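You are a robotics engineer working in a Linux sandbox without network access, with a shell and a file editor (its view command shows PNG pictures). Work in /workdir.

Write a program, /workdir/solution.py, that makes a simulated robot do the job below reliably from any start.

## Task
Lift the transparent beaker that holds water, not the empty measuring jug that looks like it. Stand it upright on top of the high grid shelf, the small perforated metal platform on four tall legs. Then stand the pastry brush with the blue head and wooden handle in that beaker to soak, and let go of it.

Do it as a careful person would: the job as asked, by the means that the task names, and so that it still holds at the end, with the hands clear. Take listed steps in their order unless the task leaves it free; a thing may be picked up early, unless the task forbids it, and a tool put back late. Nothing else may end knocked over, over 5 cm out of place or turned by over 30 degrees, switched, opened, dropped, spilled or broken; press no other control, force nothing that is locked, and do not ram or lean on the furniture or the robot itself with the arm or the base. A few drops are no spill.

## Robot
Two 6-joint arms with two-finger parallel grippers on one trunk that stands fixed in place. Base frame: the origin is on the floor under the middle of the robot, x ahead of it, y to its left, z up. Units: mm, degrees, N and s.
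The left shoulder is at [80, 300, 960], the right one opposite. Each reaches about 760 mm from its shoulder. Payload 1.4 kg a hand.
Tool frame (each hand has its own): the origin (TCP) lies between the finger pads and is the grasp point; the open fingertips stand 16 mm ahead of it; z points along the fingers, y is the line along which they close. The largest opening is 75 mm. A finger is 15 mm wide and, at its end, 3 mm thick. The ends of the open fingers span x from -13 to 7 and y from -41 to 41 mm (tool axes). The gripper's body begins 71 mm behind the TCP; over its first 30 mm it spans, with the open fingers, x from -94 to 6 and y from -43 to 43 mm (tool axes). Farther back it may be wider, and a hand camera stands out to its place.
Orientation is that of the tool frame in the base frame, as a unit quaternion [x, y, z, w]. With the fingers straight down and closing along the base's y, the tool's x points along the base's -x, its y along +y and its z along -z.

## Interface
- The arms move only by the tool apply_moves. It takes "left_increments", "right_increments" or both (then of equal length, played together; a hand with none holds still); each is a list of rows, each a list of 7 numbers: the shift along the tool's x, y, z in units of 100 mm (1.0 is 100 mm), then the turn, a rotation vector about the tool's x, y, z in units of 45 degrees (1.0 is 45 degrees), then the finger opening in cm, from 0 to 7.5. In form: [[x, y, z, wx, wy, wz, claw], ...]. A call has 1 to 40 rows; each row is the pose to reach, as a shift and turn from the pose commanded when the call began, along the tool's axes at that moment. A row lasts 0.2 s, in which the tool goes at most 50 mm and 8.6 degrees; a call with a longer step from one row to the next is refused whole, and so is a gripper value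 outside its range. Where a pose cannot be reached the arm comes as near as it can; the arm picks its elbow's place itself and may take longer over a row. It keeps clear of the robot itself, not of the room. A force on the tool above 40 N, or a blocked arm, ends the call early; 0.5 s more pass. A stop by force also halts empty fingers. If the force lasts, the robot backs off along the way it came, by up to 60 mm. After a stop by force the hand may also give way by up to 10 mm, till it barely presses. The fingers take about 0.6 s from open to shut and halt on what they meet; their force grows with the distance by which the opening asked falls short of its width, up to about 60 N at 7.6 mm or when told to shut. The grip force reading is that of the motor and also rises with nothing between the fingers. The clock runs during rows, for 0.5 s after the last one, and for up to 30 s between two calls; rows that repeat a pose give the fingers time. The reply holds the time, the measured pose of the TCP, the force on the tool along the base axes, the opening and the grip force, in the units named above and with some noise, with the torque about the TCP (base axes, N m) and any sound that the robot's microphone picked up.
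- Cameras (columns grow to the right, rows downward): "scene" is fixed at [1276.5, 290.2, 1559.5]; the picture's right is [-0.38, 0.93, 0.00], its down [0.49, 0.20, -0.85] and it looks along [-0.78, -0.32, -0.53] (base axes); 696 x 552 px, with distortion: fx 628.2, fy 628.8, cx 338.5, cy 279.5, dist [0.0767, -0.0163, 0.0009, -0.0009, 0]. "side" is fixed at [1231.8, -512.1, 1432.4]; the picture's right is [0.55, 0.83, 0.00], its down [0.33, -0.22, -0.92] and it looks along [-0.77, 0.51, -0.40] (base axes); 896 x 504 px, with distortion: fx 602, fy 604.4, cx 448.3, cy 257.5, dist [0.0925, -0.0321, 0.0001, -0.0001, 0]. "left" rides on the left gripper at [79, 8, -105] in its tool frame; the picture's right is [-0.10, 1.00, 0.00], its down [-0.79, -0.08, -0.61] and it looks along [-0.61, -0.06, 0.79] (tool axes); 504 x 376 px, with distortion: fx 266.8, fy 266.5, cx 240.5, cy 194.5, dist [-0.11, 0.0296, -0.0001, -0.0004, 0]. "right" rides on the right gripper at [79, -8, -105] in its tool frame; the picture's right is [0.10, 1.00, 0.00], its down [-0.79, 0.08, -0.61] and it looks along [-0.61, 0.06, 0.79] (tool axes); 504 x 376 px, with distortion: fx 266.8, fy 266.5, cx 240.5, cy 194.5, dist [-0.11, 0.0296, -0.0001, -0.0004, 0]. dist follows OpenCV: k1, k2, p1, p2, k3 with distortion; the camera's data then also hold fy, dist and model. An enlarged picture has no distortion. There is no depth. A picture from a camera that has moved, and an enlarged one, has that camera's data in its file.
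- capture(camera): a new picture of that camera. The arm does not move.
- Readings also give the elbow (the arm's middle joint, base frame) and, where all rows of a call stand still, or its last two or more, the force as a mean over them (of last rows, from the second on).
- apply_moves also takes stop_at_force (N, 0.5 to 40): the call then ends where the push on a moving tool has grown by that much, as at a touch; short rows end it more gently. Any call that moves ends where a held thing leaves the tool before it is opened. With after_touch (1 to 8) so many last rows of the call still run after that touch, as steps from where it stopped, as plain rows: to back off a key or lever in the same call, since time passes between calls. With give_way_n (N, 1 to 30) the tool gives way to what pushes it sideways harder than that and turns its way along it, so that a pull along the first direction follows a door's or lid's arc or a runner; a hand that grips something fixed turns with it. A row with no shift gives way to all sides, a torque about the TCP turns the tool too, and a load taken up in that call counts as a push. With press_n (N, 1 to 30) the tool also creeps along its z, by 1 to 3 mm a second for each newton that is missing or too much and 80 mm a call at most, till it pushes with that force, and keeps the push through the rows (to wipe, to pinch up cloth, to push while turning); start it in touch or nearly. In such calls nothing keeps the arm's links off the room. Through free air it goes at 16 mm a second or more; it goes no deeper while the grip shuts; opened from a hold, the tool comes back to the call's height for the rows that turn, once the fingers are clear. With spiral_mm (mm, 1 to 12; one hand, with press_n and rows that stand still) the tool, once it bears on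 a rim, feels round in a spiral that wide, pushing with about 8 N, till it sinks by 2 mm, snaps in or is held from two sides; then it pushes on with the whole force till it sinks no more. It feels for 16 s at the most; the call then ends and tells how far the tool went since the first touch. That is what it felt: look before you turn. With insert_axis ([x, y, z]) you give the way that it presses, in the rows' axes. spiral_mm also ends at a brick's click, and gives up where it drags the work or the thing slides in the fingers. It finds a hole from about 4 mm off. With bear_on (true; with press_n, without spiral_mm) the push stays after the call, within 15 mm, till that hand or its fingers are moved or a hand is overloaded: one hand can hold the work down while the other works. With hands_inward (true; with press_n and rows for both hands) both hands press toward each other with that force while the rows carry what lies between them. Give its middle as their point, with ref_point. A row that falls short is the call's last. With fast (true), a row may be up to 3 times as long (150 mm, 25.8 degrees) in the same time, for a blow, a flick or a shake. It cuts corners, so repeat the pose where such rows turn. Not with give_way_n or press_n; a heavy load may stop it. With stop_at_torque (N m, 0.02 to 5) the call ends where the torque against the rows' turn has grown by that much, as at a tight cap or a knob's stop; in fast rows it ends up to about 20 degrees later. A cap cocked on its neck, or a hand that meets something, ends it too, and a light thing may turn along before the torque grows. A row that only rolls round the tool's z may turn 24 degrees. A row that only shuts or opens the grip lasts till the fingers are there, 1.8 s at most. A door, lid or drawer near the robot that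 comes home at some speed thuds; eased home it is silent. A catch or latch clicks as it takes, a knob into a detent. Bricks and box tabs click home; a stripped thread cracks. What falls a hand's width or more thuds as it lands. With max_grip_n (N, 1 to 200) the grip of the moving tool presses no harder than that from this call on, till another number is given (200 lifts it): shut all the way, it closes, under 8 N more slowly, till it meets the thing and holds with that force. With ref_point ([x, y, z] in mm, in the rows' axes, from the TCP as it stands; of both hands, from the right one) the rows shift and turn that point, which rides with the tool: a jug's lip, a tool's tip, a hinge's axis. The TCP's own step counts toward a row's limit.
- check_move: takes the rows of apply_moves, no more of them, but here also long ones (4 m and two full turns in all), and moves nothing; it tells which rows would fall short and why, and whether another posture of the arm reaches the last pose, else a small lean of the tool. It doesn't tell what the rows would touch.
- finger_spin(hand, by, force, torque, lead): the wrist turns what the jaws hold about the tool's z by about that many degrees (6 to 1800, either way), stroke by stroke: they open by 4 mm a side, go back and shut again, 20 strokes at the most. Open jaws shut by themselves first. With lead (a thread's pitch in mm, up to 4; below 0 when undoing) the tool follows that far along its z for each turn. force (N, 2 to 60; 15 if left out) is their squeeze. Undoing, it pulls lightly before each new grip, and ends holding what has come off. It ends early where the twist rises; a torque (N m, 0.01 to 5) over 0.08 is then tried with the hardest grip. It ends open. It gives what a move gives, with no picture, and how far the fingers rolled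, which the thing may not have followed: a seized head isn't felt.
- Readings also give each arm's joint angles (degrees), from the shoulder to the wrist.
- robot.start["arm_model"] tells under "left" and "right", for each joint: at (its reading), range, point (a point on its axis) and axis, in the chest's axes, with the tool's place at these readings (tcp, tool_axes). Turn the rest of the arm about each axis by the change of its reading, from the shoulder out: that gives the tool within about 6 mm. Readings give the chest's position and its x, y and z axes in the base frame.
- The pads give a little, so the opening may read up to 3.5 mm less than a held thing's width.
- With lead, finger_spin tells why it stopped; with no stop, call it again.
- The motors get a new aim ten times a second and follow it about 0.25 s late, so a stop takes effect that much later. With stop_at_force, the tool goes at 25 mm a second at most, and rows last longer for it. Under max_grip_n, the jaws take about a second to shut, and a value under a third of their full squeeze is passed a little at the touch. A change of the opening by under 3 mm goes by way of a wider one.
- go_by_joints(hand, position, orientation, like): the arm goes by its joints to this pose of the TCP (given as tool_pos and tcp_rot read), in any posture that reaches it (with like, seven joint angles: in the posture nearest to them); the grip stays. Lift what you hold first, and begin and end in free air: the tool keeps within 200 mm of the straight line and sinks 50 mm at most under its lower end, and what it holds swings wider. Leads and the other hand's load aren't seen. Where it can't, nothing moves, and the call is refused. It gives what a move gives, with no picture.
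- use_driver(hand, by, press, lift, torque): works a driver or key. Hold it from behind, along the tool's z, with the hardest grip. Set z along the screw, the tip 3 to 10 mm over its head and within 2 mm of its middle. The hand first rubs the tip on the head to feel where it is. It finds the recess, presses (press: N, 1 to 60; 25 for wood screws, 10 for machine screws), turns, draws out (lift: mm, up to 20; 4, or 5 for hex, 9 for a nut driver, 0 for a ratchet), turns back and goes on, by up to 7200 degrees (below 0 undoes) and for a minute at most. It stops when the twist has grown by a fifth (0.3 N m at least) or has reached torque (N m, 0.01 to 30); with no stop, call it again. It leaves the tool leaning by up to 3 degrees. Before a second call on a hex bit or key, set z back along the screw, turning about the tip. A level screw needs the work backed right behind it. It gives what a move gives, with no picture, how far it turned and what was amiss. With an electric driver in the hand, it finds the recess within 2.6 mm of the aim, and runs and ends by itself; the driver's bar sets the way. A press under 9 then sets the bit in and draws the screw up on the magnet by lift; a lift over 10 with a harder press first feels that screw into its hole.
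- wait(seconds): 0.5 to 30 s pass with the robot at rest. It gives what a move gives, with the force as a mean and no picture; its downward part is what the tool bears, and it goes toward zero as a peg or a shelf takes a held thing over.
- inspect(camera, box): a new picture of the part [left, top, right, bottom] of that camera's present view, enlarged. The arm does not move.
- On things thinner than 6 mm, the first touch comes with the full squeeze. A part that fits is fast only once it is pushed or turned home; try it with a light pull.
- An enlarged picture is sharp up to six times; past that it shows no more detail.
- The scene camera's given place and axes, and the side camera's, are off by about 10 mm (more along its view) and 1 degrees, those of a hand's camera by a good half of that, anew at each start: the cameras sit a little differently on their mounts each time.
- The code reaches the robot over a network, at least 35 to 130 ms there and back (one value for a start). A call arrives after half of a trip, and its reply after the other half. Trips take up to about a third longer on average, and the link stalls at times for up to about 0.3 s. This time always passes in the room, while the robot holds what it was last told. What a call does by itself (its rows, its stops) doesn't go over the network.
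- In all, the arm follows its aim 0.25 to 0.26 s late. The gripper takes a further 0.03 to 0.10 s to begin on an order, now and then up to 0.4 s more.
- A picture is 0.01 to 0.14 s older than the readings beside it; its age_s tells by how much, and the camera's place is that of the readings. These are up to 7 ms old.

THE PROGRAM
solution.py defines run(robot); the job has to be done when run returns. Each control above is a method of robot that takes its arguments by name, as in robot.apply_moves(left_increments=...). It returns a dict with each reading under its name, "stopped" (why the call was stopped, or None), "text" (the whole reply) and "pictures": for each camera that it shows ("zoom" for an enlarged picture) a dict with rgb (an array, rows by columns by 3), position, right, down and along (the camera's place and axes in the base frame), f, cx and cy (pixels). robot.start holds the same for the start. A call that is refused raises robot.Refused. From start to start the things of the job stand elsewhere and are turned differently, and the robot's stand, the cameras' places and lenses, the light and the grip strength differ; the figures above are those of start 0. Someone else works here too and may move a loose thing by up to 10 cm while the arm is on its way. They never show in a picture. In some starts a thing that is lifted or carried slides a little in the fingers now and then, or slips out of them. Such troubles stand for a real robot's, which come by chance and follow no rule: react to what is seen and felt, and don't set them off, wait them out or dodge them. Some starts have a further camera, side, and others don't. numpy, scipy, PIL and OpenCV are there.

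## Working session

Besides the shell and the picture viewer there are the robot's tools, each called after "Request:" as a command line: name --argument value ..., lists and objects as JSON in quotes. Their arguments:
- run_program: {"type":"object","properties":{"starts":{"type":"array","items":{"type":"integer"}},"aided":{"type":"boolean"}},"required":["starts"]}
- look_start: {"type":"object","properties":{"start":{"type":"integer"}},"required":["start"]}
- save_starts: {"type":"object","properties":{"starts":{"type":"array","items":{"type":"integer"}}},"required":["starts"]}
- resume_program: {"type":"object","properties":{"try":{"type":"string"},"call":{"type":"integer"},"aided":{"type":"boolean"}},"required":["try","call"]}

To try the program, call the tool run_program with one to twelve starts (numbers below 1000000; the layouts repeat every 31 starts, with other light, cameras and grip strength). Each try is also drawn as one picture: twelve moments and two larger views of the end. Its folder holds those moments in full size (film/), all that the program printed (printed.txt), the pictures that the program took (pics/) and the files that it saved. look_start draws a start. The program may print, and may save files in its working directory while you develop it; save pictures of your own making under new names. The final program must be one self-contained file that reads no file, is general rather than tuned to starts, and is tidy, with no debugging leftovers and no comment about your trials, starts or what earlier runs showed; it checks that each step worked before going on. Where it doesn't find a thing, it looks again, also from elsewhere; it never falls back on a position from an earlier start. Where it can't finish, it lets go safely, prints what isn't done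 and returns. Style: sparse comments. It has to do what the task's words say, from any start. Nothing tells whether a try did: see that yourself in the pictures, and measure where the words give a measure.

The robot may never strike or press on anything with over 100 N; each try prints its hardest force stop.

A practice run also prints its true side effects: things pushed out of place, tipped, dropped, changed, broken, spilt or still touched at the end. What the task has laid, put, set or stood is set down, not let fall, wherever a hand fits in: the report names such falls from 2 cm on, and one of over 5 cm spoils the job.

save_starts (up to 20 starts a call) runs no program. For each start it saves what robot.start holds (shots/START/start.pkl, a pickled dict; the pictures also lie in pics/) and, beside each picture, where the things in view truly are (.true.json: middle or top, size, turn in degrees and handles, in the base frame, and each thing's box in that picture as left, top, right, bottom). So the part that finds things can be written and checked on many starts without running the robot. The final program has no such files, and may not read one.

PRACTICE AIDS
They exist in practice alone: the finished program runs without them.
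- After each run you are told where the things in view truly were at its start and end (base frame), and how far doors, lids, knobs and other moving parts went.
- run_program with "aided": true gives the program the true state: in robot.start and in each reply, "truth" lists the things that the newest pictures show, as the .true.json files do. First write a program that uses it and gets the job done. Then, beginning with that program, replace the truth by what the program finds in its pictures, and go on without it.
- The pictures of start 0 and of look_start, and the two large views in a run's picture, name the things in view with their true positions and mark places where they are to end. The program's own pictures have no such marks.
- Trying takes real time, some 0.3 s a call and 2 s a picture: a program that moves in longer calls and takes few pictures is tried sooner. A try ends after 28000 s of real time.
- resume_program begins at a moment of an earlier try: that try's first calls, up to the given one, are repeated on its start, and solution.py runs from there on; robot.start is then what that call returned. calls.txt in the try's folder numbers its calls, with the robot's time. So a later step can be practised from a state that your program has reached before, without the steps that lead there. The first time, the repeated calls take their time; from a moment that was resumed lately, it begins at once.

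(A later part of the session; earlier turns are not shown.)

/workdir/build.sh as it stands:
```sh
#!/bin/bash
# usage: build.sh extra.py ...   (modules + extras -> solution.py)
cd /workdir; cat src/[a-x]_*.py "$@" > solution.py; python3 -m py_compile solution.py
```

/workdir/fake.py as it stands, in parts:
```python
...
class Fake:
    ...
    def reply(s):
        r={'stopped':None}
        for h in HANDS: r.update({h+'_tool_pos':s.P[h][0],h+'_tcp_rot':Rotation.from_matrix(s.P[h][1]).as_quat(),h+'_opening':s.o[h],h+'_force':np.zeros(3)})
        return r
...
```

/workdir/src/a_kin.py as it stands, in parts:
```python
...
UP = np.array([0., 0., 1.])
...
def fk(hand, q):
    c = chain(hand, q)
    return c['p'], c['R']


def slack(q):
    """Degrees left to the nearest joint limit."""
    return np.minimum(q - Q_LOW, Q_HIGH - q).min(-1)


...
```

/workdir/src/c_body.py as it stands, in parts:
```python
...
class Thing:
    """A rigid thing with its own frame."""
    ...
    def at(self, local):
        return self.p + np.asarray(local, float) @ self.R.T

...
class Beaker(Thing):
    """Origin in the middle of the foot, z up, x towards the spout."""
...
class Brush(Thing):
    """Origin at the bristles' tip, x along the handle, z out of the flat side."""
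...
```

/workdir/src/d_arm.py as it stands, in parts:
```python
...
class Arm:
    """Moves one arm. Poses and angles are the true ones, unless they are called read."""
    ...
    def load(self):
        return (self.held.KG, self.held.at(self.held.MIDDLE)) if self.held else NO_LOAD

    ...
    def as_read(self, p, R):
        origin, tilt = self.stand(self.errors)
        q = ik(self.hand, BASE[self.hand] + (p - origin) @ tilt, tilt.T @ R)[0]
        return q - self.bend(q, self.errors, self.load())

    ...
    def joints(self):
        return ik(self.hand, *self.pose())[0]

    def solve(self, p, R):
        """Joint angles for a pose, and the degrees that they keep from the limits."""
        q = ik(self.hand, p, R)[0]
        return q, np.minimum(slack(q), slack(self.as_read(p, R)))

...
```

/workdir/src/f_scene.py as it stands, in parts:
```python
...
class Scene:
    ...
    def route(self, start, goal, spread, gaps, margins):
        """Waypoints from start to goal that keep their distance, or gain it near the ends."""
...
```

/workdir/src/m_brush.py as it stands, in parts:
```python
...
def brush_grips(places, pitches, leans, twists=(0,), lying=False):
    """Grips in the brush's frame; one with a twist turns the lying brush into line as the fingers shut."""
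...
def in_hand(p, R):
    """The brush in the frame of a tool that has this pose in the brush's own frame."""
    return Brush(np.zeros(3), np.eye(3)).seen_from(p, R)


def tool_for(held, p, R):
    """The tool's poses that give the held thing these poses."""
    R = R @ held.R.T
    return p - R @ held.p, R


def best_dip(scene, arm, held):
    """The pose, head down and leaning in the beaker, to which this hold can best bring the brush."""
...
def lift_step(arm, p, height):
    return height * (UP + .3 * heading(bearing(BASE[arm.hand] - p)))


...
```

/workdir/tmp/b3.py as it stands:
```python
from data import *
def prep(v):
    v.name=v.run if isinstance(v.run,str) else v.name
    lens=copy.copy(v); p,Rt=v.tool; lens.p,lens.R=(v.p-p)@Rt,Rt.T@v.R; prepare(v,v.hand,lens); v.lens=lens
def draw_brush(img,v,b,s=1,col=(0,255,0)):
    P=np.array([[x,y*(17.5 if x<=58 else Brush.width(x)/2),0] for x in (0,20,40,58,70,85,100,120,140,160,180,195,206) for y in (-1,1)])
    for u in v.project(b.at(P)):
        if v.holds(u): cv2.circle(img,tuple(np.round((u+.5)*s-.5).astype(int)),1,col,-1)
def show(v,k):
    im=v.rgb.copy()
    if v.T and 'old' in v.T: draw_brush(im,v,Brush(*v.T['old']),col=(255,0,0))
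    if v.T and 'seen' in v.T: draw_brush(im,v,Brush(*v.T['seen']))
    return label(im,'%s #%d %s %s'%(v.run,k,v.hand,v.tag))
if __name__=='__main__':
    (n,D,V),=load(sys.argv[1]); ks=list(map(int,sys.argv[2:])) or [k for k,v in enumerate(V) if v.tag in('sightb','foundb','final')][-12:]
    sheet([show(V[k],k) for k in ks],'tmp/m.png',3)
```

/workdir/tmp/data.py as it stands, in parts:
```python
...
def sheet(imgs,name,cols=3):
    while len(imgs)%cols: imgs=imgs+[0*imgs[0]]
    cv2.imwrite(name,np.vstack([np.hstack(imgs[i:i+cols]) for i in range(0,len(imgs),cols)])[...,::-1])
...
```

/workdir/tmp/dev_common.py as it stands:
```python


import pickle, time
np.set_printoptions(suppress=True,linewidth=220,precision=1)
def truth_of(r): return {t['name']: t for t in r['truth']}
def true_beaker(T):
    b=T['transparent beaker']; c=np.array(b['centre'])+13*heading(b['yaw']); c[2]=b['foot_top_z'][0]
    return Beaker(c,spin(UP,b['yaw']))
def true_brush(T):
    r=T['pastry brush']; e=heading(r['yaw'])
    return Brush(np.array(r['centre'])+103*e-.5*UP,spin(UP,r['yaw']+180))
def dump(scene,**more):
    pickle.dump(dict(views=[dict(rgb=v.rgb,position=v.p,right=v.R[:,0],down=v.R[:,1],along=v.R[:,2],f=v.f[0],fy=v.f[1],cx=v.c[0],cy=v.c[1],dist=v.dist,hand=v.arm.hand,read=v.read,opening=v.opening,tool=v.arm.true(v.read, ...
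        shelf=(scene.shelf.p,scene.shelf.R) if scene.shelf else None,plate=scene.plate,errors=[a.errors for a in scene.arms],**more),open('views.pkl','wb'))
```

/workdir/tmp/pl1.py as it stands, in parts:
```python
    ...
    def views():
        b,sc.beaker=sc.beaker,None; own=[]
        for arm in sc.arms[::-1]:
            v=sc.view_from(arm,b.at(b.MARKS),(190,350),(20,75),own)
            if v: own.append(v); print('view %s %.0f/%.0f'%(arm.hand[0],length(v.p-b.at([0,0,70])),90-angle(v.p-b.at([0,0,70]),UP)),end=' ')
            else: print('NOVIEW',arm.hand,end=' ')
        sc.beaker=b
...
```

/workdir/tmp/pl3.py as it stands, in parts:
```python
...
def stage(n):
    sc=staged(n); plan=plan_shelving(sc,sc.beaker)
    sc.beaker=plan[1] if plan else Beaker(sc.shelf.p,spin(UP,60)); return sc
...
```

```bash
cd /workdir && cat > tmp/pl6.py <<'EOF'
import sys; sys.path.insert(0,'tmp')
from pl3 import *
D=pickle.load(open('runs/020_start28/views.pkl','rb'))
sc=stage(28); sc.plate=D['plate']; sc.shelf=Thing(*D['shelf']); print(sc.plate)
for a,e in zip(sc.arms,D['errors']): a.errors=e
v=D['views'][18]; sc.beaker=Beaker(*v['T']['beaker_seen']); sc.brush=Brush(*v['T']['seen'])
g=brush_grips([160],[90],[-12],[0],True); arm=sc.arms[0]
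for k in (0,1):
    p,R=sc.brush.at(g.at[k])+lift_step(arm,sc.brush.p,60),sc.brush.R@g.turned[k]; q,free=arm.solve(p,R)
    if free>0: break
print(k,q,free); arm.read=arm.want=arm.aim=arm.as_read(p,R); arm.opening=16; arm.held=in_hand(g.p[k],g.R[k]); sc.brush=None
goal,e=best_dip(sc,arm,arm.held); p,R=tool_for(arm.held,goal.p,goal.R); q1,f=arm.solve(p+120*UP,R); print('goal',q1,f,e,p)
def gaps(q): return np.minimum(sc.gaps(arm, q, arm.opening, arm.held).min(-1), 50 + 20 * slack(q))
for seed in range(6):
    sc.rng=np.random.default_rng(seed)
    way=sc.route(arm.joints(),q1,np.array([25.,30,30,35,35,45]),gaps,(45,25,10)); 
    Q=np.concatenate([np.linspace(a,b,60) for a,b in zip(way,way[1:])]); rd=arm.as_read(*fk('left',Q))
    print(seed,way[1:-1].round(),'gap %.0f'%gaps(Q).min(),'slack %.1f %.1f'%(slack(Q).min(),slack(rd).min()),'dev %.1f'%np.abs(rd-Q).max(),'z %.0f'%fk('left',Q)[0][:,2].min())
EOF
python tmp/pl6.py
```

```text
(array([  37.2,  100.1, -999. ]), array([ 279.8,  293.8, -168. ]))
0 [  0.3  47.3  49.3  71.9  -3.6 -76.5] 5.39143188203218
goal [-41.1  40.   45.2 -21.7  14.5  -1.8] 9.498421607297004 -0.2854719511646825 [ 583.5 -103.1 1188.2]
0 [[-28.  29.  44. -14.   7. -13.]] gap 37 slack 11.1 5.4 dev 9.7 z 936
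1 [[-37.  34.  41. -27.  20.   4.]] gap 37 slack 11.1 4.7 dev 10.5 z 936
2 [[-24.  35.  43.   4.  10. -25.]
 [-28.  33.  44.  -4.  12. -21.]
 [-36.  35.  45. -18.  15. -10.]] gap 37 slack 11.1 5.4 dev 9.8 z 936
3 [[-29.  36.  34. -22.  16.   4.]] gap 37 slack 8.3 -12.8 dev 21.5 z 936
4 [[-18.  34.  46.   1.   9. -40.]
 [-32.  36.  43. -16.   9. -20.]] gap 37 slack 11.1 5.4 dev 10.2 z 936
5 [[-31.  23.  47.  -0.   9. -15.]] gap 37 slack 11.1 5.4 dev 9.7 z 936
```

```bash
cd /workdir && python - <<'EOF'
import pickle,numpy as np
st=pickle.load(open('shots/28/start.pkl','rb'))
for j in st['arm_model']['left']['joints'] if 'joints' in st['arm_model']['left'] else [st['arm_model']['left']]: print(j)
EOF
cat > tmp/log_moves.py <<'EOF'
_send=Arm.send
LOG=[]
def send(self,aims,**o):
    real=self.robot.apply_moves
    try: _send(self,aims,**o)
    finally:
        LOG.append(dict(hand=self.hand,aims=aims,read=self.read,stopped=self.stopped,held=self.held is not None,q=self.raw))
        pickle.dump(LOG,open('moves.pkl','wb'))
Arm.send=send
_take=Arm.take
def take(self,reply):
    _take(self,reply); self.raw=(reply[self.hand+'_joint angles'],reply[self.hand+'_elbow'],reply.get('time'))
Arm.take=take
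EOF
./build.sh tmp/dev_common.py tmp/log_moves.py tmp/test_all.py
```

```text
{'at': [-0.22, 26.62, 0.0, 92.87, 61.12, 89.68, -0.3], 'range': [[-148.0, 173.0], [-88.0, 118.0], [0.0, 0.0], [2.0, 175.0], [-88.0, 88.0], [2.0, 178.0], [-118.0, 118.0]], 'point': [[60.0, 300.0, -40.9], [80.0, 300.1, 0.0], [80.0, 300.1, 0.0], [198.3, 300.5, 236.0], [441.1, 301.5, 167.6], [479.8, 301.6, 93.2], [439.9, 301.3, 58.3]], 'axis': [[0.0, 0.0, -1.0], [-0.0039, 1.0, 0.0], [0.0, 0.0, 0.0], [-0.0039, 1.0, 0.0], [-0.0039, 1.0, 0.0], [0.9999, 0.0039, -0.0107], [0.0107, 0.0057, 0.9999]], 'slides': [False, False, False, False, False, False, False], 'tcp': [394.5, 300.6, -72.2], 'tool_axes': [[-0.9999, 0.0013, 0.0107], [0.0013, 1.0, -0.0057], [-0.0107, -0.0057, -0.9999]]}
```

Request:
run_program --starts '[28]' --aided true

```text
start 28: the program ran to its end; ended at 1347 s after 496 calls; force stops 0; side effects: none; picture: runs/021_start28/film.png
truly, at the start (base frame, mm): transparent beaker middle [781.0, 43.0, 928.0], turned 15.0 degrees; high grid shelf top [631.0, -152.0, 1041.0], turned 0.0 degrees; pastry brush middle [567.0, 183.0, 866.0], turned -103.0 degrees; beaker top [794.0, 46.0, 877.0], turned 15.0 degrees; measuring cup middle [757.0, 396.0, 877.0], turned 0.0 degrees; measuring cup middle [821.0, 208.0, 875.0], turned 63.0 degrees; measuring cup middle [828.0, 213.0, 882.0], turned 63.0 degrees
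truly, at the end (base frame, mm): transparent beaker middle [618.0, -153.0, 1096.0], turned 16.0 degrees; high grid shelf top [631.0, -152.0, 1041.0], turned 0.0 degrees; pastry brush middle [655.0, 108.0, 866.0], turned -98.0 degrees; beaker top [631.0, -150.0, 1045.0], turned 16.0 degrees; measuring cup middle [821.0, 208.0, 875.0], turned 63.0 degrees; measuring cup middle [828.0, 213.0, 882.0], turned 63.0 degrees; measuring cup middle [757.0, 396.0, 877.0], turned 0.0 degrees; screwdriver middle [958.0, 275.0, 928.0], turned 0.0 degrees
truly, parts that move: wax paper box lid turns from 0 (shut) to 130 (open) degrees: 18.6 at the start, 18.6 to 18.6 on the way, 18.6 at the end
 err [-2. -4.  1.] axis 1 
    down 7.0 
the left arm was stopped: stopped in row 7 (left hand): the held thing left the tool; the commanded pose is now the measured one
    foundb [627.8 106.7 867.1] 100 views 31 err [-0. -1.  1.] axis 3 
pick left place 120.0 pitch 51.0 lean -12.0 twist 0.0 score -2.4
    #31 left sightb [1.39] moved [-1.8 -3.1  0.6] [-0. -0. -2.] err [-2. -4.  2.] axis 2 
    #32 left sightb [1.2] moved [ 1.5 -1.   0. ] [ 0. -0. -0.] err [-1. -5.  2.] axis 3 
    down 11.3 
    shut 
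the fingers did not get the brush
    foundb [633.1 107.4 866.7] 97 views 36 err [-1. -1.  1.] axis 2 
pick left place 120.0 pitch 45.0 lean -12.0 twist 0.0 score -2.9
    #36 left sightb [1.21] moved [-0.9 -1.6  0.1] [-0.  0. -1.] err [-2. -3.  1.] axis 2 
    #37 left sightb [1.18] moved [ 1.9 -0.5  0.9] [ 0.  0. -0.] err [ 0. -3.  2.] axis 2 
    down 7.6 
    shut 
the fingers did not get the brush
    foundb [639.9 108.9 864.4] 94 views 41 err [ 1. -3. -2.] axis 1 
pick left place 180.0 pitch 90.0 lean -18.0 twist 0.0 score -5.5
    #41 left sightb [0.64] moved [-0.  -1.9  0.1] [-0. -0.  0.] err [ 1. -5. -1.] axis 1 
    #42 left sightb [0.71] moved [2.9 1.1 0.2] [ 0.  0. -0.] err [ 4. -4. -1.] axis 1 
    down 8.4 
    shut 
the fingers did not get the brush
    foundb [645.9 107.4 866.1] 93 views 46 err [-1.  0.  0.] axis 1 
pick left place 105.0 pitch 45.0 lean -18.0 twist 0.0 score -4.9
    #46 left sightb [1.1] moved [ 1.2 -2.7  0.4] [ 0. -0. -1.] err [ 1. -3.  0.] axis 1 
    #47 left sightb [1.0] moved [ 0.6 -0.3  0.8] [-0.  0. -0.] err [ 1. -3.  1.] axis 2 
    down 11.3 
    shut 
the fingers did not get the brush
    foundb [652.9 108.9 866.9] 87 views 51 err [1. 0. 1.] axis 2 
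pick left place 120.0 pitch 45.0 lean -12.0 twist -45.0 score -9.8
    #51 left sightb [1.04] moved [ 0.1 -4.4  1.4] [0. 0. 0.] err [ 1. -4.  2.] axis 2 
    #52 left sightb [1.29] moved [ 2.2 -1.3  0.6] [ 0. -0.  1.] err [ 3. -6.  3.] axis 2 
    down 7.8 
    shut 
the fingers did not get the brush
    foundb [654.3 106.8 867.7] 82 views 56 err [-1. -0.  2.] axis 1 
pick left place 120.0 pitch 42.0 lean -18.0 twist -30.0 score -9.4
    #56 left sightb [0.83] moved [ 1.9 -2.6  1. ] [ 0.  0. -0.] err [ 1. -3.  3.] axis 1 
    #57 left sightb [1.31] moved [-0.6  1.3 -0.5] [-0. -0. -0.] err [ 0. -2.  2.] axis 1 
    down 11.5 
    shut 
the fingers did not get the brush
    foundb [657.1 105.9 865.9] 81 views 61 err [-2. -2. -0.] axis 1 
FAILED the brush is out of reach
```

```bash
cd /workdir && cat > solution.py <<'EOF'
def run(robot):
    s=robot.start
    print({k:s[k] for k in s if k.startswith('left') or k in ('time','stopped')})
EOF
```

```text
(no output)
```

Request:
resume_program --try "020_start28" --call 143 --aided true

```text
start 28: the program ran to its end; ended at 445 s after 0 calls; force stops 0; side effects: pastry brush is still touched; picture: runs/022_start28/film.png
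truly, at the start (base frame, mm): transparent beaker middle [781.0, 43.0, 928.0], turned 15.0 degrees; high grid shelf top [631.0, -152.0, 1041.0], turned 0.0 degrees; pastry brush middle [567.0, 183.0, 866.0], turned -103.0 degrees; beaker top [794.0, 46.0, 877.0], turned 15.0 degrees; measuring cup middle [757.0, 396.0, 877.0], turned 0.0 degrees; measuring cup middle [821.0, 208.0, 875.0], turned 63.0 degrees; measuring cup middle [828.0, 213.0, 882.0], turned 63.0 degrees
truly, at the end (base frame, mm): transparent beaker middle [623.0, -152.0, 1096.0], turned 14.0 degrees; high grid shelf top [631.0, -152.0, 1041.0], turned 0.0 degrees; pastry brush middle [656.0, 8.0, 1335.0], turned -62.0 degrees; beaker top [636.0, -149.0, 1045.0], turned 14.0 degrees
truly, parts that move: wax paper box lid turns from 0 (shut) to 130 (open) degrees: 18.6 at the start, 18.6 to 18.6 on the way, 18.6 at the end
{'stopped': None, 'time': 444.5, 'left_tool_pos': [636.8, 42.8, 1365.8], 'left_tcp_rot': [-0.047, 0.563, -0.245, 0.787], 'left_force': [1.6, -0.2, -2.2], 'left_mean force': [1.92, -0.27, -1.89], 'left_moment': [0.03, 0.07, -0.05], 'left_opening': 16.2, 'left_grasp_force': 55.9, 'left_joint angles': [26.2, 46.2, 0.0, 14.0, 8.1, 102.7, 17.1], 'left_elbow': [251.2, 205.0, 1144.9], "left joints allow a turn about the tool's z of": [0.0, -100.0]}
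```

Request:
resume_program --try "020_start28" --call 144 --aided true

```text
start 28: the program ran to its end; ended at 450 s after 0 calls; force stops 0; side effects: pastry brush is still touched; pastry brush does not stay where it was left; picture: runs/023_start28/film.png
truly, at the start (base frame, mm): transparent beaker middle [781.0, 43.0, 928.0], turned 15.0 degrees; high grid shelf top [631.0, -152.0, 1041.0], turned 0.0 degrees; pastry brush middle [567.0, 183.0, 866.0], turned -103.0 degrees; beaker top [794.0, 46.0, 877.0], turned 15.0 degrees; measuring cup middle [757.0, 396.0, 877.0], turned 0.0 degrees; measuring cup middle [821.0, 208.0, 875.0], turned 63.0 degrees; measuring cup middle [828.0, 213.0, 882.0], turned 63.0 degrees
truly, at the end (base frame, mm): transparent beaker middle [622.0, -154.0, 1096.0], turned 7.0 degrees; high grid shelf top [631.0, -152.0, 1041.0], turned 0.0 degrees; pastry brush middle [665.0, -76.0, 1242.0], turned -57.0 degrees; beaker top [636.0, -153.0, 1045.0], turned 7.0 degrees
{'stopped': 'stopped in row 27 (left hand): the arm was blocked; the commanded pose is now the measured one', 'time': 450.4, 'left_tool_pos': [644.6, -45.3, 1294.4], 'left_tcp_rot': [0.024, 0.586, -0.213, 0.781], 'left_force': [-4.1, 2.6, 0.0], 'left_moment': [-0.13, -0.1, 0.06], 'left_opening': 16.3, 'left_grasp_force': 55.7, 'left_joint angles': [33.8, 53.9, 0.0, 15.0, 2.3, 105.3, 7.7], 'left_elbow': [251.6, 170.2, 1114.7], "left joints allow a turn about the tool's z of": [0.0, -10.0]}
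```

```bash
cd /workdir && cat > tmp/b7.py <<'EOF'
from b3 import *
out=[]
for name,ks in (('020_start21',[20,21,26]),('020_start12',[22,27,33]),('021_start28',[32,42,52])):
    (n,D,V),=load(name); out+=[show(V[k],k) for k in ks]
sheet(out,'tmp/m.png',3)
EOF
python tmp/b7.py
```

```text
(no output)
```

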